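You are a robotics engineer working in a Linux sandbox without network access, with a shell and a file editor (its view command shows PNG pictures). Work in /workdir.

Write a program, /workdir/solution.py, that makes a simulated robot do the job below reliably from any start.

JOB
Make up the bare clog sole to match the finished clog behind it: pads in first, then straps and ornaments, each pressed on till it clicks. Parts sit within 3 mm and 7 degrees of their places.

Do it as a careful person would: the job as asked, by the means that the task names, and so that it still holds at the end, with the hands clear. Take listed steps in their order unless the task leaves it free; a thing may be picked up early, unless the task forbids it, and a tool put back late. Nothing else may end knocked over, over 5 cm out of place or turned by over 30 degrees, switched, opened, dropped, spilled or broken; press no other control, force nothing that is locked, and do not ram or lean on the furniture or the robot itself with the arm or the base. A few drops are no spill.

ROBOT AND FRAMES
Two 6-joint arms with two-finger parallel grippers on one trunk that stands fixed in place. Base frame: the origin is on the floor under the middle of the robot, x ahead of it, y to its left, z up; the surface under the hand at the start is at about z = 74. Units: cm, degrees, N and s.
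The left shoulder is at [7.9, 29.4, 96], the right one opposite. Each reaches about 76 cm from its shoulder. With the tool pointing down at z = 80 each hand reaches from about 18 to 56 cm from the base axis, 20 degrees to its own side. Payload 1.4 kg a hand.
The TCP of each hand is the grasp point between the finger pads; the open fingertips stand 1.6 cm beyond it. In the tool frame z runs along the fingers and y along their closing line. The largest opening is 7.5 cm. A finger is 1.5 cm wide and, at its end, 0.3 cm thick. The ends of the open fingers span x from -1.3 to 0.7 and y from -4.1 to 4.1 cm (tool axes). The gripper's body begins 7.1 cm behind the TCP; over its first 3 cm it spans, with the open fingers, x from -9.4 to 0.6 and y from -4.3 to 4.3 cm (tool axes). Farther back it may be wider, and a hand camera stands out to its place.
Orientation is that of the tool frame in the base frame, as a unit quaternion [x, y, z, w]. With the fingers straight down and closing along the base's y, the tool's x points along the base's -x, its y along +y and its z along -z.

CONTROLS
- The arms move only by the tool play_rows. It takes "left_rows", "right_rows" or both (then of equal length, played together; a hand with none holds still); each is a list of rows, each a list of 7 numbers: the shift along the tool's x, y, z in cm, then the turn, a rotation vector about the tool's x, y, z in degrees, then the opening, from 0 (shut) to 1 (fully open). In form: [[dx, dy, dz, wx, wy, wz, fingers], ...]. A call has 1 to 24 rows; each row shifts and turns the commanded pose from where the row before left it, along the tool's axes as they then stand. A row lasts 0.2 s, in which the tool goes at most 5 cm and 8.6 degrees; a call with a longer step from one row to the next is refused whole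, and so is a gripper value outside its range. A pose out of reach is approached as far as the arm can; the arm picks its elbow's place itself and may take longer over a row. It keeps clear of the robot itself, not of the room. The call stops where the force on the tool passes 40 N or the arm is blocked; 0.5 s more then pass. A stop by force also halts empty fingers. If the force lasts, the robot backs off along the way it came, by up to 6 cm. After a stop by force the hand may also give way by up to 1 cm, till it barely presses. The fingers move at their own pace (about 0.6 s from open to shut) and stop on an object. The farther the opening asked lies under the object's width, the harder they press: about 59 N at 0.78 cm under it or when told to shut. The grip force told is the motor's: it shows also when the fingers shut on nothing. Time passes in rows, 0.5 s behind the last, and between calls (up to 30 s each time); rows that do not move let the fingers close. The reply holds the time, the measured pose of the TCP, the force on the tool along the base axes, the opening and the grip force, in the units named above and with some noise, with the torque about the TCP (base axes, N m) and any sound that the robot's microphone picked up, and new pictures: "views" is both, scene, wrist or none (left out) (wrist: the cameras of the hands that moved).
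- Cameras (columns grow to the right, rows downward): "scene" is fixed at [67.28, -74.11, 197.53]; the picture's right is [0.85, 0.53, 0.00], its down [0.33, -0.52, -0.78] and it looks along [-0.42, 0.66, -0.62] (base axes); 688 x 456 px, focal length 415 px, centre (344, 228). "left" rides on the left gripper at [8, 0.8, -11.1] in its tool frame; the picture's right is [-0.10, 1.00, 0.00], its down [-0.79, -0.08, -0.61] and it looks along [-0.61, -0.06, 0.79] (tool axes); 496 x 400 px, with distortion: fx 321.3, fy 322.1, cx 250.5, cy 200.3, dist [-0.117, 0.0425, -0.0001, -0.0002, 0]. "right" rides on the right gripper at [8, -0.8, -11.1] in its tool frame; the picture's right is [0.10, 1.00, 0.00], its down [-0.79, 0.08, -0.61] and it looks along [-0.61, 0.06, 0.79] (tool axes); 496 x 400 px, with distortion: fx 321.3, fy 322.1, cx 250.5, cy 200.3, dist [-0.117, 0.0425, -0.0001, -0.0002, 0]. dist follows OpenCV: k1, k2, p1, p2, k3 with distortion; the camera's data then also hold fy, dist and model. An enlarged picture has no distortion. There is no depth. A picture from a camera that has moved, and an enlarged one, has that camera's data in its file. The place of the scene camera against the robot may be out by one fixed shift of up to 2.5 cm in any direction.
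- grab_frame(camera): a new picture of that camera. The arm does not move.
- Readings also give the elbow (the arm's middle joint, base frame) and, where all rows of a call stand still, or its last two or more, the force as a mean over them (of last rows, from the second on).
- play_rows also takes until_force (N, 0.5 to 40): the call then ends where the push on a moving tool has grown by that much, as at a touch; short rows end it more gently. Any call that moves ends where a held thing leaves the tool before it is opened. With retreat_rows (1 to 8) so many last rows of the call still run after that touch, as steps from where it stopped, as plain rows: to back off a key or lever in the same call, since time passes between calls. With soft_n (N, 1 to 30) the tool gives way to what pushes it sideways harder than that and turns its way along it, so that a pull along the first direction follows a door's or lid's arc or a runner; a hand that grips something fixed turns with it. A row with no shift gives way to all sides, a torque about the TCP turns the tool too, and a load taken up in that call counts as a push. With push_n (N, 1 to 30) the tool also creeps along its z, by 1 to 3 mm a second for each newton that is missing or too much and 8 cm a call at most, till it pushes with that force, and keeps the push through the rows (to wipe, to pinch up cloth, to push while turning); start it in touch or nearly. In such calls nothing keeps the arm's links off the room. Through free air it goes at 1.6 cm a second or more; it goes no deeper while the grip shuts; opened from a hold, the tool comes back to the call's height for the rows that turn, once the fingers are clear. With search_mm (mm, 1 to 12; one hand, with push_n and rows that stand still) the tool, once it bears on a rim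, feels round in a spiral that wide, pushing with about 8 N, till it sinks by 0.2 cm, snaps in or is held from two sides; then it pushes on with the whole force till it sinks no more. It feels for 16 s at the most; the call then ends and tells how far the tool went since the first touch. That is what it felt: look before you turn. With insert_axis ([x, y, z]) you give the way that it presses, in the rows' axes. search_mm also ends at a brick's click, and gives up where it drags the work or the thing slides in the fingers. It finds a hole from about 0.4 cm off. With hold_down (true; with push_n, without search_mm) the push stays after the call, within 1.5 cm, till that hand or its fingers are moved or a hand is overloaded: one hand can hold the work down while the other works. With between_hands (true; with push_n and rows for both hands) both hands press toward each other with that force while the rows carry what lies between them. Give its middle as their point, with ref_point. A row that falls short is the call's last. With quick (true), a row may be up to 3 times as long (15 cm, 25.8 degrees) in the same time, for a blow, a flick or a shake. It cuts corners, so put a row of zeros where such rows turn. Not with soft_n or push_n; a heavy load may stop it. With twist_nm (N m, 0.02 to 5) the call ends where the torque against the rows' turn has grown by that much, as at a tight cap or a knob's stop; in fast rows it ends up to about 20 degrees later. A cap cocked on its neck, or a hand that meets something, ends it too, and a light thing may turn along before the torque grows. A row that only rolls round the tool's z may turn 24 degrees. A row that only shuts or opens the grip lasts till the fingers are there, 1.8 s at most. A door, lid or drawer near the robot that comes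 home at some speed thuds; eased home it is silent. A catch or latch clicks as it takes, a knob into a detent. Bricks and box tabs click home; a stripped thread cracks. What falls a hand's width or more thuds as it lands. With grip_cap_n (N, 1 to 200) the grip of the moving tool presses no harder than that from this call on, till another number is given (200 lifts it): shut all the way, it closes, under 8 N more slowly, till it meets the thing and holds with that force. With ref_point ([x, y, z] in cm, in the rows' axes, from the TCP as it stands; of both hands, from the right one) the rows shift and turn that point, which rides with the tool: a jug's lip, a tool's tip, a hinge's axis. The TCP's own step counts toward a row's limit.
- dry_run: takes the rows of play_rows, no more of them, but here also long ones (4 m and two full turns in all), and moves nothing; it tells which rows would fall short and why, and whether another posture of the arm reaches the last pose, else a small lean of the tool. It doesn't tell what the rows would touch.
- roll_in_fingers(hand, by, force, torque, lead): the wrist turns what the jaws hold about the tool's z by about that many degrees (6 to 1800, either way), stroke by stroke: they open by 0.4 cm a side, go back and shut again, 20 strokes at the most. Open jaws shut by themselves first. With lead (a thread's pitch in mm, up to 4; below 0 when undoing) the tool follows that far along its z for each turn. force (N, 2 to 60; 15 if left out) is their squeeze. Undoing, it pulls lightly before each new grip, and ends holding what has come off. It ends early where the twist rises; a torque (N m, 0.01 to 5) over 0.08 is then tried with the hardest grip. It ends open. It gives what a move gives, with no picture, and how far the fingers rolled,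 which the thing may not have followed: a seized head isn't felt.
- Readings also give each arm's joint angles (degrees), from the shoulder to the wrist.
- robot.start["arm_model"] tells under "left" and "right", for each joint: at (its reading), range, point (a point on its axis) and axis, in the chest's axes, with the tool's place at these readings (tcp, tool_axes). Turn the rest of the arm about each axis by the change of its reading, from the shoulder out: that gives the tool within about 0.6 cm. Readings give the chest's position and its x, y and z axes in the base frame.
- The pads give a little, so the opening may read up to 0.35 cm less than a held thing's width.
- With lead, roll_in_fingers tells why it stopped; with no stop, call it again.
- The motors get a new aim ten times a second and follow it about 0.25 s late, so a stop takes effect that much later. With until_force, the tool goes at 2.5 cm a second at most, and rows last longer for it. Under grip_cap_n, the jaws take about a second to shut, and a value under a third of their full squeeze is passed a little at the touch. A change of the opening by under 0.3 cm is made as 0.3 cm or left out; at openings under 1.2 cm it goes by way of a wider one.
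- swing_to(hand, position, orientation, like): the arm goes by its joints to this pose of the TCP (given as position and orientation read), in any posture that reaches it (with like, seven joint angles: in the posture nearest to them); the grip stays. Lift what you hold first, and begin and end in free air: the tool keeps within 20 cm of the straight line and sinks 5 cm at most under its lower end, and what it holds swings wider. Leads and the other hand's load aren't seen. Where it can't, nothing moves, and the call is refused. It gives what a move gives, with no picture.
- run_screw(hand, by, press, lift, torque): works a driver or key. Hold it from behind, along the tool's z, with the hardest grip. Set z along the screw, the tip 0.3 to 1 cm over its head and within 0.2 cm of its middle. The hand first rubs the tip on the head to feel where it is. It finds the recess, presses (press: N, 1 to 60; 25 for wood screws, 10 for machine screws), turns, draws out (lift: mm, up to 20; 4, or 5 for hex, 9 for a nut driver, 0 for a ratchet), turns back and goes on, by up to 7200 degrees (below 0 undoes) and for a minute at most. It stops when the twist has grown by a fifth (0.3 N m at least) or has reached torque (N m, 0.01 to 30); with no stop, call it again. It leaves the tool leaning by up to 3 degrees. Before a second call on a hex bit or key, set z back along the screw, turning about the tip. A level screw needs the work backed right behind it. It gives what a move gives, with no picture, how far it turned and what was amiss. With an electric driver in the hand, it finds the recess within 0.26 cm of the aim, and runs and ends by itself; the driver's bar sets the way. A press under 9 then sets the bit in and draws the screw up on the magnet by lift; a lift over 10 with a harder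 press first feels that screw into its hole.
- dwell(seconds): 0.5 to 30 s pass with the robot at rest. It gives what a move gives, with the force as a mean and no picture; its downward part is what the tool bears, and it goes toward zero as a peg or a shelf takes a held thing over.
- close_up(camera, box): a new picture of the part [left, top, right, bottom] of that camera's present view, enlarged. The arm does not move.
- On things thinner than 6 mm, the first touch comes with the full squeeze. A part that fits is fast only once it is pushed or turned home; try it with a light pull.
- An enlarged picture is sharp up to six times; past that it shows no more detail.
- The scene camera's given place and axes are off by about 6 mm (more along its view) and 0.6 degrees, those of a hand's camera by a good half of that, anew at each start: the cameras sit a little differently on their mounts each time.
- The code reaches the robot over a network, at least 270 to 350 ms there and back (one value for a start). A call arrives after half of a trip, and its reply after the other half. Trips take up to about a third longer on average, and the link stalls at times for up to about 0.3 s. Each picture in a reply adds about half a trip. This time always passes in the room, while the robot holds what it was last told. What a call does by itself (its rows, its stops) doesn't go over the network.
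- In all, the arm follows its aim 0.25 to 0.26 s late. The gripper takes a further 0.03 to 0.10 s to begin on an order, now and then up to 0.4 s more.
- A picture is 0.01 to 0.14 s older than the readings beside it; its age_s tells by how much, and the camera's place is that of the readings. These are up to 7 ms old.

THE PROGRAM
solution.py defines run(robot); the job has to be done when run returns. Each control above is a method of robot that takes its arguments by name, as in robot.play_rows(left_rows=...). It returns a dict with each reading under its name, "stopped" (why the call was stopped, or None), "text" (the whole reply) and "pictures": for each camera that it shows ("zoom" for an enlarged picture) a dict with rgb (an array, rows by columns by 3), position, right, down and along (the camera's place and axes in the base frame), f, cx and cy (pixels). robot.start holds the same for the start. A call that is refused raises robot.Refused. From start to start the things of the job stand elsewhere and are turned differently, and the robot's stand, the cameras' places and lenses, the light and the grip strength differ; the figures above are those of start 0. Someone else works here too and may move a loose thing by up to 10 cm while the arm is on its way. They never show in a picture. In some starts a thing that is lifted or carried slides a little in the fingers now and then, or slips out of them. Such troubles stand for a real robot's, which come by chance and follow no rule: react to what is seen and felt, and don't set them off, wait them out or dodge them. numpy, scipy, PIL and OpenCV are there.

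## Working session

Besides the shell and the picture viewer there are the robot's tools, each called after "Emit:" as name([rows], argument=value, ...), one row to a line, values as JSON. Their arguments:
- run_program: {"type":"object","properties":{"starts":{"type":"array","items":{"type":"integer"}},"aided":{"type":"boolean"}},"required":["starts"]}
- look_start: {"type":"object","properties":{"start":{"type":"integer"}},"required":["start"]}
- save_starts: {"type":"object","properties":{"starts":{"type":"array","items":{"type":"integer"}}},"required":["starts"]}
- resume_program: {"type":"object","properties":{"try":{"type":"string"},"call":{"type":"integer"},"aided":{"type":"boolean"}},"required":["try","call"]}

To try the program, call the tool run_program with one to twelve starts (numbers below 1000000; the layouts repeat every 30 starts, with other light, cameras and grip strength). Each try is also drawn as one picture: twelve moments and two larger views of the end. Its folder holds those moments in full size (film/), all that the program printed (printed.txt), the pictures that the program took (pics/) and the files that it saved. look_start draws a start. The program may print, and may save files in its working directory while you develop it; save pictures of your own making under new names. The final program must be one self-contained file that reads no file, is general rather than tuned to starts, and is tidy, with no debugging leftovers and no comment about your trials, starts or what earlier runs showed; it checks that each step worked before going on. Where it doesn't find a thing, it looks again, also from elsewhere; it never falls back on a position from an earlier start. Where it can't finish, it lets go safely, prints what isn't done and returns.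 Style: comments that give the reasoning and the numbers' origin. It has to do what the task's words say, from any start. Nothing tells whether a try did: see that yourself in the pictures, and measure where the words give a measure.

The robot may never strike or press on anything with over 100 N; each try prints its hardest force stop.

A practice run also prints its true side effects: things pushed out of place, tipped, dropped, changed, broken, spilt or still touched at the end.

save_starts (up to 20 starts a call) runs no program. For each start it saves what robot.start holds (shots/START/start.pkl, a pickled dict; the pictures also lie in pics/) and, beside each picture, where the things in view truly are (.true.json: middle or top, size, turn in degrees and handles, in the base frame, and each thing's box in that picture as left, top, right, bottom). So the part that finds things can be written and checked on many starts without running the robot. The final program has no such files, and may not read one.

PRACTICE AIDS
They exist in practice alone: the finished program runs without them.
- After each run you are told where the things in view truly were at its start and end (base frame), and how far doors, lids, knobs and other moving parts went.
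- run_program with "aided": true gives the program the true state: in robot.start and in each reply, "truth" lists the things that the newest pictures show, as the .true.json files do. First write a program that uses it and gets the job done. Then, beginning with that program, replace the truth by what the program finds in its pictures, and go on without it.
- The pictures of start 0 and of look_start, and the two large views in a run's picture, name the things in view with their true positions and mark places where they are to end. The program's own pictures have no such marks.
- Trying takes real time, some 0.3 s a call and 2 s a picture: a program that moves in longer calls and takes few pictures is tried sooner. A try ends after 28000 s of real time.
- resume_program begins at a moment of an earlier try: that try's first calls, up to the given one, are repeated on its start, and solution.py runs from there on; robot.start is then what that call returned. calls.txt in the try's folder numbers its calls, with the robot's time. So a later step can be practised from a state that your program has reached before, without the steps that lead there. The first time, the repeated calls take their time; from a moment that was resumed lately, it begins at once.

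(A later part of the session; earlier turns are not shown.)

```bash
cd /workdir; cat src/b_vision.py src/c_models.py
```

```text
# ----------------------------------------------------------------------------- pictures


class View:
    """One picture with its lens. Points are given in the camera's frame (right, down, along)."""

    def __init__(self, picture):
        self.rgb = cv2.GaussianBlur(picture["rgb"].astype(np.float32), (0, 0), 0.6)
        self.focal = np.array([picture["f"], picture.get("fy", picture["f"])])
        self.centre = np.array([picture["cx"], picture["cy"]])
        self.k1, self.k2 = picture["dist"][:2] if "dist" in picture else (0.0, 0.0)
        self.size = np.array(self.rgb.shape[1::-1])
        self.dots = None

    def project(self, points):
        flat = points[..., :2] / np.maximum(points[..., 2:], 1.0)
        r2 = np.minimum((flat ** 2).sum(-1, keepdims=True), 1.5)   # the lens model ends at the corners
        return self.centre + self.focal * flat * (1 + self.k1 * r2 + self.k2 * r2 ** 2)

    def rays(self, pixels):
        seen = flat = (np.asarray(pixels, float) - self.centre) / self.focal
        for _ in range(6):
            r2 = (flat ** 2).sum(-1, keepdims=True)
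            flat = seen / (1 + self.k1 * r2 + self.k2 * r2 ** 2)
        return np.concatenate([flat, np.ones_like(flat[..., :1])], -1)

    def holds(self, pixels, margin=4):
        return ((pixels > margin) & (pixels < self.size - 1 - margin)).all(-1)

    def blank(self):
        return np.zeros(self.rgb.shape[:2], np.uint8)

    def bright_dots(self):
        """Centres of the small pale specks in the picture: the straps' stitches."""
        if self.dots is None:
            pale = self.rgb.min(2)
            speck = cv2.morphologyEx(pale, cv2.MORPH_TOPHAT, np.ones((13, 13)))
            half = cv2.dilate(speck, np.ones((7, 7))) / 2
            _, labels, stats, _ = cv2.connectedComponentsWithStats(((speck > half) & (half > 8)).astype(np.uint8))
            weight = (speck - half + 1).ravel()
            sums = [np.bincount(labels.ravel(), weight * k)[1:]
                    for k in (*np.indices(pale.shape).reshape(2, -1)[::-1], 1)]
            sized = (stats[1:, 4] >= 3) & (stats[1:, 4] < 300)
            self.dots = (np.c_[sums[0], sums[1]] / sums[2][:, None])[sized]
        return self.dots


def sample(image, pixels):
    """Bilinear samples of an image at an array of pixels of any shape."""
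    if pixels.size == 0:
        return np.zeros(pixels.shape[:-1] + image.shape[2:], image.dtype)
    grid = pixels.astype(np.float32).reshape(-1, pixels.shape[-2], 2)
    out = cv2.remap(image, grid, None, cv2.INTER_LINEAR, borderMode=cv2.BORDER_REPLICATE)
    return out.reshape(pixels.shape[:-1] + image.shape[2:])


def likeness(colour, rgb):
    """How much pixels look like a material, 0 to 1.

    The tests use differences over the sum of the channels, which shade and exposure leave alone;
    each limit lies about midway between the material and the mat or wood that it is seen against.
    """
    r, g, b = np.moveaxis(rgb, -1, 0)
    total = r + g + b + 30
    warm, sunny = (r - g) / total, (g - b) / total
    if colour == "mat":
        margin = np.minimum(-warm - 0.035, sunny + 0.035)
    elif colour == "wood":
        margin = np.minimum(np.minimum(warm - 0.015, sunny - 0.02), (total - 230) / 1500)
    elif colour == "pad":
        margin = np.minimum(np.minimum(warm - sunny - 0.05, 0.16 + 2 * sunny - warm), (520 - total) / 1500)
    elif colour == "red":
        margin = warm - 2 * np.abs(sunny) - 0.12
    elif colour == "blue":
        margin = np.minimum(-sunny - 0.07, -warm - sunny - 0.13)
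    elif colour == "yellow":
        margin = np.minimum(np.minimum(sunny - warm - 0.01, warm + 0.025), sunny - 0.035)
    elif colour == "white":
        margin = np.minimum((np.minimum(r, b) - 135) / 900, 0.075 - np.abs(warm) - np.abs(sunny))
    elif colour == "bright":
        margin = np.minimum(warm + 0.04, (r - 60) / 900)
    else:       # the dark grey fingers
        margin = np.minimum(warm + 0.05, (330 - total) / 1500)
    return 1 / (1 + np.exp(np.clip(-50 * margin, -30, 30)))


def find_edges(view, pixels, normals, reach, colour, plain=False):
    """Where, along each outward normal, the material ends: offsets in pixels, and which were found.

    A plain edge is one where the material only has to get darker (a rim of the wooden sole).
    Colour picks the edge; its place is the peak of the plain gradient, which has no bias.
    """
    offsets = np.arange(-reach - 3, reach + 3.01, 0.5)
    line = pixels[:, None] + normals[:, None] * offsets[None, :, None]
    sideways = normals[:, None, ::-1] * (1, -1)
    strip = sum(sample(view.rgb, line + k * sideways) for k in (-1, 0, 1)) / 3
    alike, fall = likeness(colour, strip), strip[:, 4:-8] - strip[:, 8:-4]
    if plain:
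        slope, trust = fall.sum(2) / 1.7, alike[:, :-12]
    else:
        slope, trust = np.linalg.norm(fall, axis=2), alike[:, :-12] * (1 - 0.6 * alike[:, 12:])
    offsets, i = offsets[6:-6], np.arange(len(pixels))
    best = np.sqrt(np.maximum(slope, 0)) * trust * np.exp(-0.5 * (offsets / reach) ** 2)
    k = np.clip(best.argmax(1), 1, len(offsets) - 2)
    trusted = trust[i, k] > 0.25
    for _ in range(3):
        k = np.clip(k + np.sign(slope[i, k + 1] - slope[i, k - 1]).astype(int)
                    * (np.maximum(slope[i, k + 1], slope[i, k - 1]) > slope[i, k]), 1, len(offsets) - 2)
    before, peak, after = slope[i, k - 1], slope[i, k], slope[i, k + 1]
    fraction = np.clip(0.5 * (before - after) / np.minimum(before - 2 * peak + after, -1e-6), -1, 1)
    return offsets[k] + 0.5 * fraction, trusted & (peak > 6) & (peak >= before) & (peak >= after)


class Solid:
    """A closed surface through a stack of rings, for outlines and for what it hides."""

    def __init__(self, rings):
        rings = np.asarray(rings, float)
        caps = np.repeat(rings.mean(1, keepdims=True), rings.shape[1], 1)
        rings = np.concatenate([caps[:1], rings, caps[-1:]])
        self.points = rings.reshape(-1, 3)
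        here = np.arange(len(self.points)).reshape(rings.shape[:2])
        beside = np.roll(here, -1, 1)
        self.faces = np.stack([here[:-1], beside[:-1], beside[1:], here[1:]], -1).reshape(-1, 4)
        corners = self.points[self.faces]
        self.middles = corners.mean(1)
        normals = np.cross(corners[:, 2] - corners[:, 0], corners[:, 3] - corners[:, 1])
        self.normals = unit(normals) * np.sign((normals * self.middles).sum())
        face = here[:-1]
        # Each edge: its two points, then the two faces that meet in it.
        self.edges = np.concatenate([
            np.stack([here[1:-1], beside[1:-1], face[:-1], face[1:]], -1).reshape(-1, 4),
            np.stack([here[1:-2], here[2:-1], face[1:-1], np.roll(face, 1, 1)[1:-1]], -1).reshape(-1, 4)])

    @classmethod
    def prism(cls, outline, levels):
        """An outline drawn up through (height, scale) levels."""
        return cls([np.c_[outline * scale, np.full(len(outline), z)] for z, scale in levels])

    def facing(self, seen_at):
        return ((self.middles - inv(seen_at)[:3, 3]) * self.normals).sum(1) < 0

    def paint(self, view, seen_at, mask):
        pixels = np.round(view.project(apply(seen_at, self.points)) * 16).astype(np.int32)
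        for corners in pixels[self.faces[self.facing(seen_at)]]:
            cv2.fillConvexPoly(mask, corners, 1, cv2.LINE_8, 4)
        return mask

    def outline(self, view, seen_at):
        """Points on the outline every 5 pixels: on the solid, in the picture, and their outward normals."""
        facing = self.facing(seen_at)
        edges = self.edges[facing[self.edges[:, 2]] != facing[self.edges[:, 3]]]
        pixels = view.project(apply(seen_at, self.points))
        pieces = pixels[edges[:, 1]] - pixels[edges[:, 0]]
        ends = np.r_[0, np.cumsum(np.linalg.norm(pieces, axis=1))]
        at = np.arange(1, ends[-1], np.clip(ends[-1] / 60, 1, 5))
        i = np.searchsorted(ends, at) - 1
        share = ((at - ends[i]) / np.diff(ends)[i])[:, None]
        edges = edges[i]
        points = self.points[edges[:, 0]] * (1 - share) + self.points[edges[:, 1]] * share
        pixels = view.project(apply(seen_at, points))
        bulge = points + 0.01 * (self.normals[edges[:, 2]] + self.normals[edges[:, 3]])
        normals = unit(pieces[i])[:, ::-1] * (1, -1)
        normals *= np.sign(((view.project(apply(seen_at, bulge)) - pixels) * normals).sum(1))[:, None]
        return points, pixels, normals


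class Cues:
    """What a picture says about a model: points on it, each seen so far off along a direction."""

    def __init__(self, view, hidden, reach):
        self.view, self.hidden, self.reach = view, hidden, reach
        self.rows, self.wanted = [], 0
        self.seat = np.eye(4)    # while a seated part adds its cues to the sole's: its place there
        self.floor = -np.inf     # below this height a seated part is inside the sole

    def in_sight(self, points, pixels):
        return self.view.holds(pixels) & (sample(self.hidden, pixels) == 0) & (points[:, 2] > self.floor)

    def edges(self, points, pixels, normals, colour, plain=False, noise=1.0):
        keep = self.in_sight(points, pixels)
        if keep.any():
            points, pixels, normals = points[keep], pixels[keep], normals[keep]
            offsets, found = find_edges(self.view, pixels, normals, self.reach, colour, plain)
            self.add(points[found], (pixels + normals * offsets[:, None])[found], normals[found], noise)
            self.wanted += len(points)

    def outline(self, solid, seen_at, colour, noise=1.0):
        points, pixels, normals = solid.outline(self.view, seen_at)
        outer = sample(solid.paint(self.view, seen_at, self.view.blank()), pixels + 2.5 * normals) == 0
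        self.edges(points[outer], pixels[outer], normals[outer], colour, noise=noise)

    def rim(self, points, outward, seen_at, colour, plain=True, noise=1.0):
        """An edge of a level face; `outward` lies in the face and points away from its material."""
        pixels = self.view.project(apply(seen_at, points))
        ahead = self.view.project(apply(seen_at, points + 0.01 * np.cross(outward, (0, 0, 1)))) - pixels
        normals = unit(ahead)[:, ::-1] * (1, -1)
        beyond = self.view.project(apply(seen_at, points + 0.01 * outward)) - pixels
        self.edges(points, pixels, normals * np.sign((normals * beyond).sum(1))[:, None], colour, plain, noise)

    def dots(self, points, pixels):
        """Stitches: each takes the nearest speck, and fixes both image axes."""
        specks = self.view.bright_dots()
        keep = self.in_sight(points, pixels)
        if len(specks) and keep.any():
            gaps = np.linalg.norm(pixels[keep, None] - specks, axis=2)
            near = gaps.min(1) < self.reach
            for axis in np.eye(2):
                self.add(points[keep][near], specks[gaps.argmin(1)[near]], np.tile(axis, (near.sum(), 1)), 0.35)
            self.wanted += 2 * keep.sum()

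    def add(self, points, pixels, normals, noise):
        self.rows.append(np.c_[apply(self.seat, points), pixels, normals, np.full(len(points), noise)])


class Fit:
    """A model's pose in the camera's frame, refined on a picture from a guess.

    `spread` says how far the guess may be off, along and about `axes` (given in the camera's frame); it
    keeps whatever the picture can't tell near the guess. `score` is the share of the visible features
    that were found where the result puts them, and `count` their number.
    """

    def __init__(self, model, view, guess, axes, spread, reaches, hidden=None, start=None):
        self.pose = guess if start is None else start
        self.score, self.count = 0.0, 0
        hidden = view.blank() if hidden is None else hidden
        turned = np.kron(np.eye(2), guess[:3, :3].T @ axes[:3, :3]) / spread
        stiffness = turned @ turned.T
        for reach in reaches:
            cues = Cues(view, hidden, reach)
            model.look_for(cues, self.pose)
            rows = np.concatenate(cues.rows + [np.zeros((0, 8))])
            if len(rows) < 10:
                self.score, self.count = 0.0, 0
                return
            points, pixels, normals, noise = rows[:, :3], rows[:, 3:5], rows[:, 5:7], rows[:, 7]
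            for _ in range(4):
                seen = apply(self.pose, points)
                miss = ((view.project(seen) - pixels) * normals).sum(1)
                pull = normals * view.focal / seen[:, 2:]
                pull = np.c_[pull, -(pull * seen[:, :2]).sum(1) / seen[:, 2]] @ self.pose[:3, :3]
                slopes = np.c_[pull, np.radians(np.cross(points, pull))]
                # Cauchy weights drop false edges; a wide search makes all of them less certain.
                scale = max(0.6, reach / 4)
                weight = 1 / (1 + (miss / scale) ** 2) / (noise * scale * 2) ** 2
                drift = unstep(inv(guess) @ self.pose)
                change = np.linalg.solve(slopes.T * weight @ slopes + stiffness,
                                         slopes.T @ (weight * miss) + stiffness @ drift)
                self.pose = self.pose @ step(-change)
            self.count = int((np.abs(miss) < 1.3).sum())
            self.score = self.count / cues.wanted


# ----------------------------------------------------------------------------- the clog
# All sizes were measured by fitting these same models to close-ups taken from several sides.

BENCH_Z = 74.0
SOLE_HEIGHT, CLOG_HEIGHT = 3.4, 9.6
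RISER = (28.0, 12.5, 4.0)          # the block that the finished clog stands on
PLAY = 0.05                        # between a part and the wall of its slot or recess
# The sole's frame lies in its flat top, x towards the toe.
SOLE_OUTLINE = np.array([
    (12.68, 0.26), (12.58, 1.45), (12.27, 2.17), (11.71, 2.75), (10.44, 3.56), (9.06, 4.15), (7.7, 4.47),
    (4.93, 4.84), (3.64, 4.68), (1.89, 4.31), (-1.39, 3.42), (-3.0, 3.03), (-5.34, 3.04), (-6.94, 2.97),
    (-8.53, 2.83), (-10.45, 2.31), (-11.28, 1.94), (-12.01, 1.41), (-12.33, 0.79), (-12.43, -0.1),
    (-12.34, -0.99), (-11.96, -1.68), (-11.33, -2.16), (-9.78, -2.83), (-8.74, -3.16), (-7.46, -3.36),
    (-6.17, -3.49), (-2.97, -3.65), (-0.24, -4.23), (1.63, -4.57), (3.31, -4.81), (5.0, -4.9),
    (7.54, -4.34), (8.97, -3.91), (10.58, -3.1), (11.79, -2.21), (12.24, -1.68), (12.58, -0.97)])
LYING = shift(z=1.0) @ turn(y=90)  # a strap on its side, its crown towards x


def level_rim(outline, z, gap, hole=False):
    """Points along a closed anticlockwise outline, and at each the direction away from the material."""
    points, ahead = along_line(np.vstack([outline, outline[:1]]), gap)
    outward = ahead[:, ::-1] * ((-1, 1) if hole else (1, -1))
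    return np.c_[points, np.full(len(points), z)], np.c_[outward, np.zeros(len(points))]


def faces_camera(points, outward, seen_at):
    return (unit(inv(seen_at)[:3, 3] - points) * outward).sum(1)


class Part:
    """A loose part. Its frame lies in the middle of its underside, z up."""

    rests = (np.eye(4),)              # the ways in which it can lie on a level surface
    depth = 0.0                       # how far it goes in, from the first touch to its seat
    caught = 0.0                      # once it has sunk this far, it has found the hole

    def __init__(self, name, colour, solid, seat, symmetry):
        self.name, self.colour, self.solid = name, colour, solid
        self.seat = seat              # its place in the sole's frame
        self.symmetry = symmetry      # a turn about z after which it looks the same
        self.height = solid.points[:, 2].max()
        self.boxes = [(solid.points.min(0), solid.points.max(0))]
        self.pose = None              # where it is known to be, in the base frame
        self.last = None              # where it was before it went missing
        self.seated = False

    def lose(self, spot):
        self.pose, self.last, self.seated = None, spot[:2], False

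    def paint(self, view, seen_at, mask):
        return self.solid.paint(view, seen_at, mask)

    def look_for(self, cues, seen_at):
        cues.floor = self.depth + 0.1 if self.seated else -np.inf
        cues.outline(self.solid, seen_at, self.colour)


class Pad(Part):
    """An oval 0.8 thick. In the finished clog it stands 0.2 to 0.3 proud of the sole."""

    depth, caught = 0.6, 0.24

    def __init__(self, name, length, width, x, y):
        self.edge = ellipse(length / 2, width / 2)
        self.length, self.width, self.rim = length, width, level_rim(self.edge, 0.8, 0.2)
        super().__init__(name, "pad", Solid.prism(self.edge, [(0, 1), (0.8, 1)]), shift(x, y, -self.depth), 180)

    def holes(self):
        return [self.edge + PLAY * unit(self.edge) + self.seat[:2, 3]]

    def look_for(self, cues, seen_at):
        """Besides the outline, the near edge of its top, which is lighter than its side."""
        super().look_for(cues, seen_at)
        points, outward = self.rim
        near = faces_camera(points, outward, seen_at) > 0.1
        cues.rim(points[near], outward[near], seen_at, "pad")


class Strap(Part):
    """A rigid arch, 2 wide (x) and 0.4 thick: two straight legs under a slightly squared half ellipse."""

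    rests = (np.eye(4), LYING)
    width, depth, caught = 2.0, 1.0, 0.5

    def __init__(self, colour, half_span, leg, rise, x, y):
        self.half_span, self.leg, self.rise = half_span, leg, rise
        middle, outward = self.arch(np.linspace(0, 180, 25))
        middle = np.vstack([(half_span, 0), (half_span, 0.17), middle, (-half_span, 0.17), (-half_span, 0)])
        outward = np.vstack([(1, 0), (1, 0), outward, (-1, 0), (-1, 0)])
        section = np.array([(1, .155), (.955, .2), (-.955, .2), (-1, .155),
                            (-1, -.155), (-.955, -.2), (.955, -.2), (1, -.155)])
        taper = np.r_[0.5, np.ones(len(middle) - 2), 0.5]      # the feet are chamfered
        rings = [np.c_[section[:, 0], m + k * section[:, 1:] * o] for m, o, k in zip(middle, outward, taper)]
        super().__init__(colour + " strap", colour, Solid(rings), shift(x, y, -self.depth), 180)
        # The brass stud for an ornament, and its washer.
        self.stud = Solid.prism(ellipse(0.3, 0.3, 12), [(self.height, 2), (self.height + 0.1, 1), (self.height + 0.55, 1)])
        self.boxes[0][1][2] += 0.55
        # Two rows of 25 stitches, 0.75 to either side and evenly spread over the arch's angle.
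        middle, outward = self.arch(np.linspace(5, 175, 25))
        self.stitches = np.vstack([np.c_[np.full(25, side), middle + 0.22 * outward] for side in (-0.752, 0.752)])
        self.stitch_normals = np.tile(np.c_[np.zeros(25), outward], (2, 1))

    def arch(self, angles):
        """Points (y, z) on the arch's middle line, and its outward normals."""
        cos, sin, power = np.cos(np.radians(angles)), np.maximum(np.sin(np.radians(angles)), 1e-9), 0.82
        return (np.c_[self.half_span * cos, self.leg + self.rise * sin ** power],
                unit(np.c_[self.rise * power * sin ** (power - 1) * cos, self.half_span * sin]))

    def holes(self):
        corners = np.array([(1, 1), (-1, 1), (-1, -1), (1, -1)]) * (1 + PLAY, 0.2 + PLAY)
        return [corners + self.seat[:2, 3] + (0, side * self.half_span) for side in (-1, 1)]

    def paint(self, view, seen_at, mask):
        return self.stud.paint(view, seen_at, super().paint(view, seen_at, mask))

    def look_for(self, cues, seen_at):
        others = cues.hidden
        cues.hidden = others | cv2.dilate(self.stud.paint(cues.view, seen_at, cues.view.blank()), np.ones((5, 5)))
        super().look_for(cues, seen_at)
        seen = apply(seen_at, self.stitches)
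        # Stitches count once the outline has settled, if they face the camera and show as separate specks.
        if cues.reach <= 4 and cues.view.focal[0] / seen_at[2, 3] > 22:
            facing = (unit(seen) * (self.stitch_normals @ seen_at[:3, :3].T)).sum(1) < -0.3
            cues.dots(self.stitches[facing], cues.view.project(seen[facing]))
        cues.hidden = others


class Ornament(Part):
    """A button 0.8 high with a low dome on top and a socket for a strap's stud below."""

    depth, caught = 0.5, 0.25

    def __init__(self, name, colour, edge, width, symmetry):
        self.width = width
        super().__init__(name, colour, Solid.prism(edge, [(0, 1), (0.8, 1)]), None, symmetry)
        self.rim, self.dome = level_rim(edge, 0.8, 0.1), level_rim(ellipse(0.485, 0.485), 0.8, 0.2, hole=True)
        self.strap = None

    def look_for(self, cues, seen_at):
        """Only its flat top shows well: that is brighter than its sides and its dome."""
        points, outward = self.rim
        near = faces_camera(points, outward, seen_at) > 0
        cues.rim(points[near], outward[near], seen_at, "bright")
        cues.rim(points[~near], outward[~near], seen_at, "bright", plain=False)
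        cues.rim(*self.dome, seen_at, "bright", noise=2.0)


def make_parts():
    """The pads, the straps from the lowest to the highest, and the ornaments."""
    angle = np.linspace(0, 2 * np.pi, 72, endpoint=False)
    petals = ellipse(1, 1, 72) * (1.158 + 0.34 * np.abs(np.sin(3 * angle)))[:, None]
    pads = [Pad("long pad", 6.2, 4.0, 5.343, 0.087), Pad("round pad", 5.0, 4.2, -7.885, -0.212)]
    straps = [Strap("yellow", 2.983, 1.44, 2.25, 8.746, 0.16), Strap("red", 3.995, 1.5, 3.285, 4.944, 0.0),
              Strap("blue", 3.355, 1.58, 4.41, 1.144, -0.22)]
    ornaments = [Ornament("brass ornament", "yellow", ellipse(0.855, 0.855, 32), 1.7, 30) for _ in range(2)]
    return pads, straps, ornaments + [Ornament("flower ornament", "white", petals, 2.7, 60)]


class Sole:
    """A sole with whatever is already seated on it."""

    def __init__(self, parts):
        self.parts = parts
        self.pose = None
        self.solid = Solid.prism(SOLE_OUTLINE, [(-SOLE_HEIGHT, 1), (0, 1)])
        self.boxes = [(np.array([x0, -y, -SOLE_HEIGHT]), np.array([x1, y, 0]))
                      for x0, x1, y in ((-12.5, -1.5, 3.7), (-1.5, 10, 4.9), (10, 12.7, 3.6))]
        self.outline = level_rim(SOLE_OUTLINE, 0, 0.4)
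        self.rims = {part: [np.concatenate(k) for k in zip(*(level_rim(h, 0, 0.25, True) for h in part.holes()))]
                     for part in parts if not isinstance(part, Ornament)}

    def put(self, place):
        self.pose = place
        for part in self.parts:
            if part.seated:
                part.pose = place @ part.seat

    def paint(self, view, seen_at, mask):
        return self.solid.paint(view, seen_at, mask)

    def look_for(self, cues, seen_at):
        others, covered = cues.hidden, cues.view.blank()
        standing = [part for part in self.parts if part.seated and not isinstance(part, Pad)]
        # Ornaments hide straps, and a strap those that are farther from the camera.
        for part in sorted(standing, key=lambda part: (isinstance(part, Strap),
                                                       np.linalg.norm(apply(seen_at @ part.seat, (0, 0, 3))))):
            if isinstance(part, Strap):
                cues.seat = part.seat
                part.look_for(cues, seen_at @ part.seat)
                cues.seat, cues.floor = np.eye(4), -np.inf
            cues.hidden = others | cv2.dilate(part.paint(cues.view, seen_at @ part.seat, covered), np.ones((7, 7)))
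        cues.rim(*self.outline, seen_at, "wood", noise=1.5)
        for part, rim in self.rims.items():
            if not part.seated:
                cues.rim(*rim, seen_at, "wood")
        cues.hidden = others
```

```bash
cd /workdir; cat src/e_find.py src/f_plan.py
```

```text
# ----------------------------------------------------------------------------- finding things

WORK_AREA = np.array([(12.0, -42.0), (88.0, 60.0)])      # what the two arms can reach of the bench


def fit_near(thing, shot, place, spread, reaches, others=()):
    """Refine a thing's pose from a guess in the base frame. The fit's `place` is the result there.

    The spread is given along the level, along the vertical, about the level and about the vertical.
    """
    camera, spread = shot.camera, np.repeat(spread, (2, 1, 2, 1))
    fit = Fit(thing, shot.view, inv(camera) @ place, inv(camera), spread, reaches, shot.hidden(others))
    fit.place = camera @ fit.pose
    return fit


def search_sole(sole, shot):
    """Find the sole anywhere in a picture: match its shape from above, then fit the best matches."""
    cell, corner, half = 0.5, np.array([0.0, -45.0]), 30
    x, y = np.meshgrid(corner[0] + cell * np.arange(200), corner[1] + cell * np.arange(230))
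    points = apply(inv(shot.camera), np.stack([x, y, np.full_like(x, BENCH_Z + SOLE_HEIGHT)], -1))
    pixels = shot.view.project(points)
    seen = (shot.view.holds(pixels, 1) & (np.linalg.norm(points[..., :2], axis=-1) < 1.2 * points[..., 2])
            & (sample(shot.hidden(), pixels) == 0)).astype(np.float32)
    colours = sample(shot.view.rgb, pixels)
    wood, mat = likeness("wood", colours) * seen, likeness("mat", colours) * seen
    inner = np.zeros((2 * half + 1, 2 * half + 1), np.float32)
    cv2.fillPoly(inner, [np.round(SOLE_OUTLINE / cell + half).astype(np.int32)], 1)
    around = cv2.dilate(inner, cv2.getStructuringElement(cv2.MORPH_ELLIPSE, (9, 9))) - inner
    matches = []
    for yaw in range(0, 180, 6):
        spin = cv2.getRotationMatrix2D((half, half), -yaw, 1)
        inside, ring = (cv2.warpAffine(m, spin, m.shape) for m in (inner, around))
        for flip in (1, -1):     # wood inside and mat around count for it, their opposites against it
            match = (cv2.matchTemplate(2 * wood - seen, inside[::flip, ::flip].copy(), cv2.TM_CCORR)
                     + cv2.matchTemplate(mat - 1.5 * wood, ring[::flip, ::flip].copy(), cv2.TM_CCORR))
            _, value, _, spot = cv2.minMaxLoc(match)
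            matches.append((value, yaw + 90 - 90 * flip, corner + cell * (np.array(spot) + half)))
    best, tried = None, []
    for _, yaw, spot in sorted(matches, key=lambda m: -m[0]):
        if len(tried) < 5 and not any(abs(wrap(yaw - a)) < 15 and np.linalg.norm(spot - b) < 4 for a, b in tried):
            tried.append((yaw, spot))
            guess = shift(*spot, BENCH_Z + SOLE_HEIGHT) @ turn(z=yaw)
            fit = fit_near(sole, shot, guess, (3, 1.5, 3, 10), (12, 8, 6, 4, 3, 2))
            on_bench = fit.place[2, 3] < guess[2, 3] + 0.6 * RISER[2]      # and so not the finished clog
            if on_bench and fit.score > 0.75 and fit.count > (best.count if best else 80):
                best = fit
                if best.score > 0.9:
                    break
    return best


def colour_mask(shot, colour):
    """Where the picture has a colour, with stitches filled in and thin fringes taken away."""
    mask, block = (likeness(colour, shot.view.rgb) > 0.5).astype(np.uint8), np.ones((3, 3))
    return cv2.morphologyEx(cv2.morphologyEx(mask, cv2.MORPH_CLOSE, block), cv2.MORPH_OPEN, block)


def fit_part(part, shot, place, spread, reaches, others=()):
    """As fit_near. `merit` also asks that the colour fills the outline and ends there; `shown` is the share in sight."""
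    fit = fit_near(part, shot, place, spread, reaches, others)
    free = 1 - shot.hidden(others, 1)
    drawn = part.solid.paint(shot.view, fit.pose, shot.view.blank())
    border = int(0.4 * shot.view.focal[0] / max(fit.pose[2, 3], 5)) + 1
    coloured = colour_mask(shot, part.colour) & free & cv2.dilate(drawn, np.ones((2 * border + 1,) * 2))
    inside = shot.view.holds(shot.view.project(apply(fit.pose, part.solid.points)), 0).mean()
    fit.shown = inside * (drawn & free).sum() / max(drawn.sum(), 1)
    fit.cover = (drawn & coloured).sum() / max((drawn & free | coloured).sum(), 1)
    fit.merit = fit.score * fit.cover
    return fit


def match_patch(part, shot, patch, floor, others):
    """The best fit of a part resting at height `floor` to a patch of its colour, or None.

    Every rest and heading is drawn over the patch; the two that cover it best are refined.
    """
    view, camera = shot.view, shot.camera
    to_camera, free = inv(camera), 1 - shot.hidden(others, 1)

    def drawn(place):
        return part.solid.paint(view, to_camera @ place, view.blank()) & free

    def ground(mask, z):
        moments = cv2.moments(mask)
        ray = camera[:3, :3] @ view.rays(np.array([moments["m10"], moments["m01"]]) / max(moments["m00"], 1))
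        return camera[:3, 3] + ray * (z - camera[2, 3]) / min(ray[2], -0.05)

    guesses, area = [], np.count_nonzero(patch)
    for rest in part.rests:
        middle = apply(rest, part.solid.points.mean(0))
        spot = ground(patch, floor + middle[2])
        if not (WORK_AREA[0] < spot[:2]).all() or not (spot[:2] < WORK_AREA[1]).all():
            return None
        for yaw in range(0, part.symmetry if lean(rest) < 45 else 360, 15):
            place = shift(*spot) @ turn(z=yaw) @ shift(*-middle) @ rest
            mask = drawn(place)
            if not 0.15 < np.count_nonzero(mask) / area < 6:
                break
            place = shift(*(spot - ground(mask, spot[2]))) @ place
            mask = drawn(place)
            guesses.append((np.count_nonzero(mask & patch) / np.count_nonzero(mask | patch), place))
    fits = [fit_part(part, shot, place, (1, 0.15, 0.5, 15), (6, 4, 3, 2), others)
            for cover, place in sorted(guesses, key=lambda g: -g[0])[:2] if cover > 0.45]
    return max(fits, key=lambda fit: fit.merit, default=None)


def search_part(part, shot, floor, others=()):
    """Likely places of a part resting at height `floor`, best first. Known things (`others`) are left out."""
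    mask = colour_mask(shot, part.colour) & (1 - shot.hidden(others, 1))
    count, labels, stats, _ = cv2.connectedComponentsWithStats(mask)
    fits = [match_patch(part, shot, (labels == i).astype(np.uint8), floor, others)
            for i in range(1, count) if stats[i, 4] > 40]
    return sorted((fit for fit in fits if fit and fit.merit > 0.35 and fit.shown > 0.6), key=lambda fit: -fit.merit)


# ----------------------------------------------------------------------------- planning

HOVER = 2.5          # the last look before a grip or a fit is from this far above it
BACK_OUT = 3.0       # having let go, the fingers first draw back this far along their length


class Block:
    """A box that is only ever in the way."""

    def __init__(self, place, low, high):
        self.pose, self.boxes = place, [(np.array(low), np.array(high))]
        corners = np.array([(high[0], high[1]), (low[0], high[1]), (low[0], low[1]), (high[0], low[1])])
        self.paint = Solid.prism(corners, [(low[2], 1), (high[2], 1)]).paint


def gap_between(thing, balls):
    """The least gap between a thing's boxes and balls (x, y, z, radius in the base frame)."""
    points, gap = apply(inv(thing.pose), balls[:, :3]), np.inf
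    for low, high in thing.boxes:
        out = np.maximum(low - points, points - high)
        gap = min(gap, (np.linalg.norm(np.maximum(out, 0), axis=1) + np.minimum(out.max(1), 0) - balls[:, 3]).min())
    return gap


class Bench:
    """What is known to lie where."""

    def __init__(self):
        self.pads, self.straps, self.ornaments = make_parts()
        self.parts = self.pads + self.straps + self.ornaments
        self.sole = Sole(self.parts)
        self.pattern = []         # the riser and the finished clog on it
        self.mat = np.zeros((WORK_AREA[1] - WORK_AREA[0]).astype(int), np.uint8)      # 1 cm cells seen to be mat
        self.mat_outline = None
        # The plate that the arms stand on and the mast, as the scene camera shows them.
        self.robot = [Block(np.eye(4), (-20, -48, 80), (11, 48, 92)), Block(np.eye(4), (-20, -4, 80), (3, 4, 200))]
        # Things may be moved unseen, so hands travel above them all: at first above the finished clog.
        self.ceiling = BENCH_Z + RISER[2] + CLOG_HEIGHT

    def things(self, *without):
        return [t for t in [self.sole] + self.parts + self.pattern if t.pose is not None and t not in without]

    def known(self, *without):
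        return [(thing, thing.pose) for thing in self.things(*without)]

    def loose(self):
        return [part for part in self.parts if not part.seated]

    def clearance(self, balls, *without):
        return min(gap_between(thing, balls) for thing in self.things(*without) + self.robot)

    def in_front(self, thing, place, shot):
        """The known things that may hide some of a thing at this place from the camera."""
        ends, eye = apply(place, thing.solid.points[::5]), shot.camera[:3, 3]
        ends = ends[ends[:, 2] > ends[:, 2].mean()]
        points = np.vstack([eye + share * (ends - eye) for share in np.linspace(0.3, 0.97, 16)])
        return [(other, other.pose) for other in self.things(thing)
                if gap_between(other, np.c_[points, np.zeros(len(points))]) < 0]

    def note_mat(self, shot):
        cells = np.moveaxis(np.indices(self.mat.shape), 0, -1) + WORK_AREA[0] + 0.5
        points = apply(inv(shot.camera), np.dstack([cells, np.full(self.mat.shape, BENCH_Z)]))
        pixels = shot.view.project(points)
        seen = shot.view.holds(pixels) & (np.linalg.norm(points[..., :2], axis=-1) < points[..., 2])
        self.mat |= seen & (sample(colour_mask(shot, "mat") & (1 - shot.hidden()), pixels) > 0)
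        cells = np.argwhere(cv2.erode(self.mat, np.ones((3, 3))))
        if len(cells):
            self.mat_outline = cv2.convexHull((cells + WORK_AREA[0] + 0.5).astype(np.float32))

    def beyond_mat(self, points):
        """How far the farthest of these points lies outside the mat. There stand other people's things."""
        return max((-cv2.pointPolygonTest(self.mat_outline, tuple(map(float, p[:2])), True) for p in points), default=0)


def moved_balls(place, balls):
    return np.c_[apply(place, balls[:, :3]), balls[:, 3]]


def part_balls(part):
    return np.c_[part.solid.points[::5], np.zeros(len(part.solid.points[::5]))]


def grip_from_above(tilt, lowest, band):
    """Tool pose whose fingers close along y, reach down to `lowest`, and bear on a band of heights around x = 0."""
    tool = turn(y=-tilt) @ DOWN
    (z0, front, back0, _), (z1, _, back1, _) = Fingers.SECTIONS[:2]
    along, across = (k.ravel() for k in np.mgrid[0:1:30j, 0:1:15j])
    width = front - back0 - (back1 - back0) * along
    face = apply(tool, np.c_[front - across * width, 0 * along, z0 + (z1 - z0) * along])
    rise = lowest - face[:, 2].min()
    bearing = (face[:, 2] + rise > band[0]) & (face[:, 2] + rise < band[1])
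    return shift(-np.average(face[bearing, 0], weights=width[bearing]), 0, rise) @ tool


class Grasp:
    """A way to hold a part: the tool's pose in the part's frame, the width held and the opening before."""

    def __init__(self, tool, width):
        self.tool, self.width, self.opening = tool, width, min(width + 1.6, FULL_OPENING)

    def spun(self, angle):
        return Grasp(turn(z=angle) @ self.tool, self.width)

    def centred(self, held):
        """Where a part that stood at `held` in the tool's frame is once the fingers have shut on it."""
        x, _, z, _, pitch, _ = unstep(held @ self.tool)
        return step((x, 0, z, 0, pitch, 0)) @ inv(self.tool)


def top_grasps(part, tilt):
    """The grips for seating a part. They leave free as much of a pad or ornament as has to go in first."""
    if isinstance(part, Strap):      # across the crown, so that both feet are pushed alike
        return [Grasp(turn(z=90) @ grip_from_above(tilt, part.height - 1.3, (part.height - 0.4, part.height)), part.width)]
    if isinstance(part, Pad):
        tool = grip_from_above(tilt, 0.42, (0, part.height))
        return [Grasp(tool, part.width), Grasp(turn(z=90) @ tool, part.length)]
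    return [Grasp(turn(z=spin) @ grip_from_above(tilt, 0.22, (0, part.height)), part.width)
            for spin in range(0, part.symmetry, 30)]


def far_grasps(part, tilt):
    """Grips that only have to bring a part nearer: from any side, and up to 0.8 short of its middle."""
    if isinstance(part, Strap):
        return [Grasp(shift(y=-0.8) @ grasp.tool, grasp.width) for grasp in top_grasps(part, tilt)]
    grasps, tool = [], grip_from_above(tilt, 0.2, (0, part.height))
    for spin in range(0, part.symmetry, 10):
        points, outward = (k @ rot((0, 0, spin)) for k in part.rim)
        for short in (0, 0.4, 0.8):
            between = np.flatnonzero(np.abs(points[:, 0] + short) < 0.6)      # the fingers bear over 1.2 cm
            a, b = between[points[between, 1].argmax()], between[points[between, 1].argmin()]
            line = unit(points[a] - points[b])
            if min(outward[a] @ line, -outward[b] @ line) > np.cos(np.radians(20)):      # or it would squirt out
                middle = shift(-short, (points[a, 1] + points[b, 1]) / 2)
                grasps.append(Grasp(turn(z=spin) @ middle @ tool, points[a, 1] - points[b, 1]))
    return grasps


def leg_grasp(strap, side, facing, tilt):
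    """The grip on the straight part of one leg of a lying strap."""
    tool = shift(1.2, side * strap.half_span) @ turn(z=facing) @ grip_from_above(tilt, 1.0, (0, 2))
    return Grasp(inv(LYING) @ tool, 0.4)


class Move:
    """One arm takes a part and brings it to `to`: a pose on the mat, or in the sole's frame if it is `home`."""

    def __init__(self, arm, grasp, to, home):
        self.arm, self.grasp, self.to, self.home = arm, grasp, to, home


class Planner:
    """Chooses the arm and the grip. The tool can only lean about its closing line, which keeps the
    fingers flat on the part; leaning forwards adds up to 17 cm of reach."""

    TILTS = (-16, -8, 0, 8, 16, 23, 30, 36, 41)      # at 41 degrees the camera is 3 cm above the mat
    STRAP_TILTS = TILTS + (48, 55)                    # a strap is held higher up
    FAR_TILTS = (30, 33, 36, 38, 41, 44, 47)
    # A lying strap is taken with the tool leaning 46 degrees over its crown, and turned up till it is
    # 6 degrees short of upright: that leaves the camera, then the gripper, 2 cm above the mat. It
    # drops the rest by itself, as the highest strap does from anywhere within 15 degrees.
    RIGHTING_TILT = 46
    NEARLY_UP = shift(x=1) @ turn(y=6) @ shift(x=-1)
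    EXTRA_MOVE = 4.0          # the cost of putting a part down and taking it up again

    def __init__(self, arms, bench):
        self.arms, self.bench = arms, bench
        self.failed = []      # (part, arm, lean of the tool) of moves that went wrong

    def cost(self, arm, part, place, grasp, slack=False):
        """How awkward it is to hold the part there, coming from above and backing out; infinite if impossible.

        A plan keeps margins in hand; with `slack`, as it is carried out, they may be used up.
        """
        tool, margin, least_gap = place @ grasp.tool, *((1.0, -0.3) if slack else (4.0, 0.15))
        q, backed = arm.solve(tool, None, margin), tool @ shift(z=-BACK_OUT)
        around = [] if q is None else [arm.solve(at, q, margin) for at in (shift(z=HOVER) @ tool, backed)]
        if q is None or any(angles is None for angles in around):
            return np.inf
        elbow = min(angles[2] for angles in around + [q])      # near 0 the arm is stretched, and clumsy
        balls = np.vstack([moved_balls(at, Fingers(grasp.opening).balls) for at in (tool, backed)])
        under = [self.bench.sole, getattr(part, "strap", None)] if place[2, 3] > BENCH_Z + 2 else []
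        gap = min(self.bench.clearance(balls, part, *under), (balls[:, 2] - BENCH_Z - balls[:, 3])[balls[:, 3] > 1].min() - 1)
        if gap < least_gap:
            return np.inf
        outside = self.bench.beyond_mat(balls[(balls[:, 3] > 1.4) & (balls[:, 2] - balls[:, 3] < BENCH_Z + 7)])
        failures = sum(p is part and a is arm and abs(angle - lean(tool)) < 4 for p, a, angle in self.failed)
        return ((max(55 - elbow, 0) / 12) ** 2 + (q[5] / 90) ** 2 + ((q[4] - 90) / 35) ** 2 + (180 - lean(tool)) / 20
                + 2 * max(1 - gap, 0) + max(outside - 2, 0) + 2 * failures)

    def cheapest(self, arm, part, place, grasp):
        """The cost and turn of the best of the part's like-looking headings."""
        return min((self.cost(arm, part, place @ turn(z=spin), grasp), spin) for spin in range(0, 360, part.symmetry))

    def ways_to_hold(self, part, place, tilts, grasps=top_grasps):
        """(cost, arm, grasp) for an upright part, the cheapest first."""
        ways = [(cost + grasp.width / 4, arm, grasp.spun(spin)) for arm in self.arms for tilt in tilts
                for grasp in grasps(part, tilt) for cost, spin in [self.cheapest(arm, part, place, grasp)]]
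        return sorted((way for way in ways if way[0] < np.inf), key=lambda way: way[0])

    def ways_to_take_lying(self, strap, place, facings, tilts):
        ways = [(self.cost(arm, strap, place, grasp), arm, grasp)
                for arm in self.arms for side in (-1, 1) for facing in facings for tilt in tilts
                for grasp in [leg_grasp(strap, side, facing, tilt)]]
        return sorted((way for way in ways if way[0] < np.inf), key=lambda way: way[0])

    def ways_to_seat(self, part):
        """A leaning tool sees the seat badly and can't press hard, so here its lean counts for more."""
        seat = self.bench.sole.pose @ part.seat
        return sorted(((cost + ((180 - lean(grasp.tool)) / 18) ** 2, arm, grasp)
                       for cost, arm, grasp in self.ways_to_hold(part, seat, self.TILTS)), key=lambda way: way[0])

    def straight_home(self, part, place, seatings):
        """The cost and the best single move from there to the part's seat."""
        best = (np.inf, None)
        for cost, arm, grasp in seatings:
            if cost < best[0]:
                more, spin = self.cheapest(arm, part, place, grasp)
                if cost + more < best[0]:
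                    best = (cost + more, Move(arm, grasp.spun(spin), part.seat @ turn(z=-spin), True))
        return best

    def to_the_mat(self, part, start, ways, rest, onward):
        """The cost and the best move to a free spot of the mat, `onward` being the cost of going on from there."""
        sole, best, usable = self.bench.sole, (np.inf, None), 0
        spots = [start] + [np.array((x, y)) for x in range(24, 60, 4) for y in range(-24, 44, 4)]

        def detour(spot):       # both arms work best 35 cm from their shoulders
            return (np.linalg.norm(spot - start) / 20 + np.linalg.norm(spot - sole.pose[:2, 3]) / 40
                    + sum(max(np.linalg.norm(spot - arm.points[0, :2]) - 42, 0) for arm in {way[1] for way in ways[:1]}) / 6)

        for spot in sorted(spots, key=detour) if ways else []:
            if self.bench.clearance(np.array([(*spot, BENCH_Z + 1, 0)]), part) < 4:
                continue
            options = []
            for yaw in range(0, 360, 30):
                place = shift(*spot, BENCH_Z) @ turn(z=yaw) @ rest
                balls = moved_balls(place, part_balls(part))
                if self.bench.clearance(balls, part) > 2.5 and self.bench.beyond_mat(balls[::4]) < 0:
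                    options += [(cost + self.cost(arm, part, place, grasp), Move(arm, grasp, place, False))
                                for cost, arm, grasp in ways[:3]]
            options = [(cost + detour(spot) + onward(move.to), move)
                       for cost, move in sorted(options, key=lambda option: option[0])[:6] if cost < np.inf]
            best = min([best] + options, key=lambda option: option[0])
            usable += any(cost < np.inf for cost, _ in options)
            if usable == 8:
                break
        return best

    def next_move(self, part):
        start, seatings = part.pose[:2, 3], self.ways_to_seat(part)
        if not seatings:
            raise Setback("no arm reaches its seat")

        def home_from(place):
            return self.straight_home(part, place, seatings[:4])[0]

        def ways_to_right(place):
            return self.ways_to_take_lying(part, place, [180], [self.RIGHTING_TILT])

        if lean(part.pose) < 45:
            cost, move = self.straight_home(part, part.pose, seatings)
            if cost > seatings[0][0] + self.EXTRA_MOVE + 2:      # it may be better to hand it on by way of the mat
                ways = self.ways_to_hold(part, part.pose, self.STRAP_TILTS if isinstance(part, Strap) else self.TILTS)
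                if not ways or ways[0][0] > 10:
                    ways += [(cost + 2, *way) for cost, *way in self.ways_to_hold(part, part.pose, self.FAR_TILTS, far_grasps)]
                    ways.sort(key=lambda way: way[0])
                relay_cost, relay = self.to_the_mat(part, start, ways, np.eye(4), home_from)
                move = relay if relay_cost + self.EXTRA_MOVE / 2 < cost else move
        else:
            _, move = self.to_the_mat(part, start, ways_to_right(part.pose), self.NEARLY_UP,
                                      lambda place: min(home_from(place @ inv(self.NEARLY_UP)), 40))
            if not move:      # no room or reach to right it where it is: lay it down elsewhere first
                _, move = self.to_the_mat(part, start, self.ways_to_take_lying(part, part.pose, [0, 180], self.TILTS), LYING,
                                          lambda place: min([way[0] for way in ways_to_right(place)], default=np.inf))
        if not move:
            raise Setback("no arm reaches it")
        return move

    def way_out(self, arm):
        """A move that puts down what the arm holds, standing or lying as it now hangs."""
        part, place = arm.part, arm.tool() @ arm.held
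        ways = [(0, arm, Grasp(inv(arm.held), arm.gap))]
        for rest in sorted(part.rests + (self.NEARLY_UP,), key=lambda rest: abs(lean(rest) - lean(place))):
            _, move = self.to_the_mat(part, place[:2, 3], ways, rest, lambda place: 0)
            if move:
                return move
        raise Setback("there is nowhere to put it down")
```

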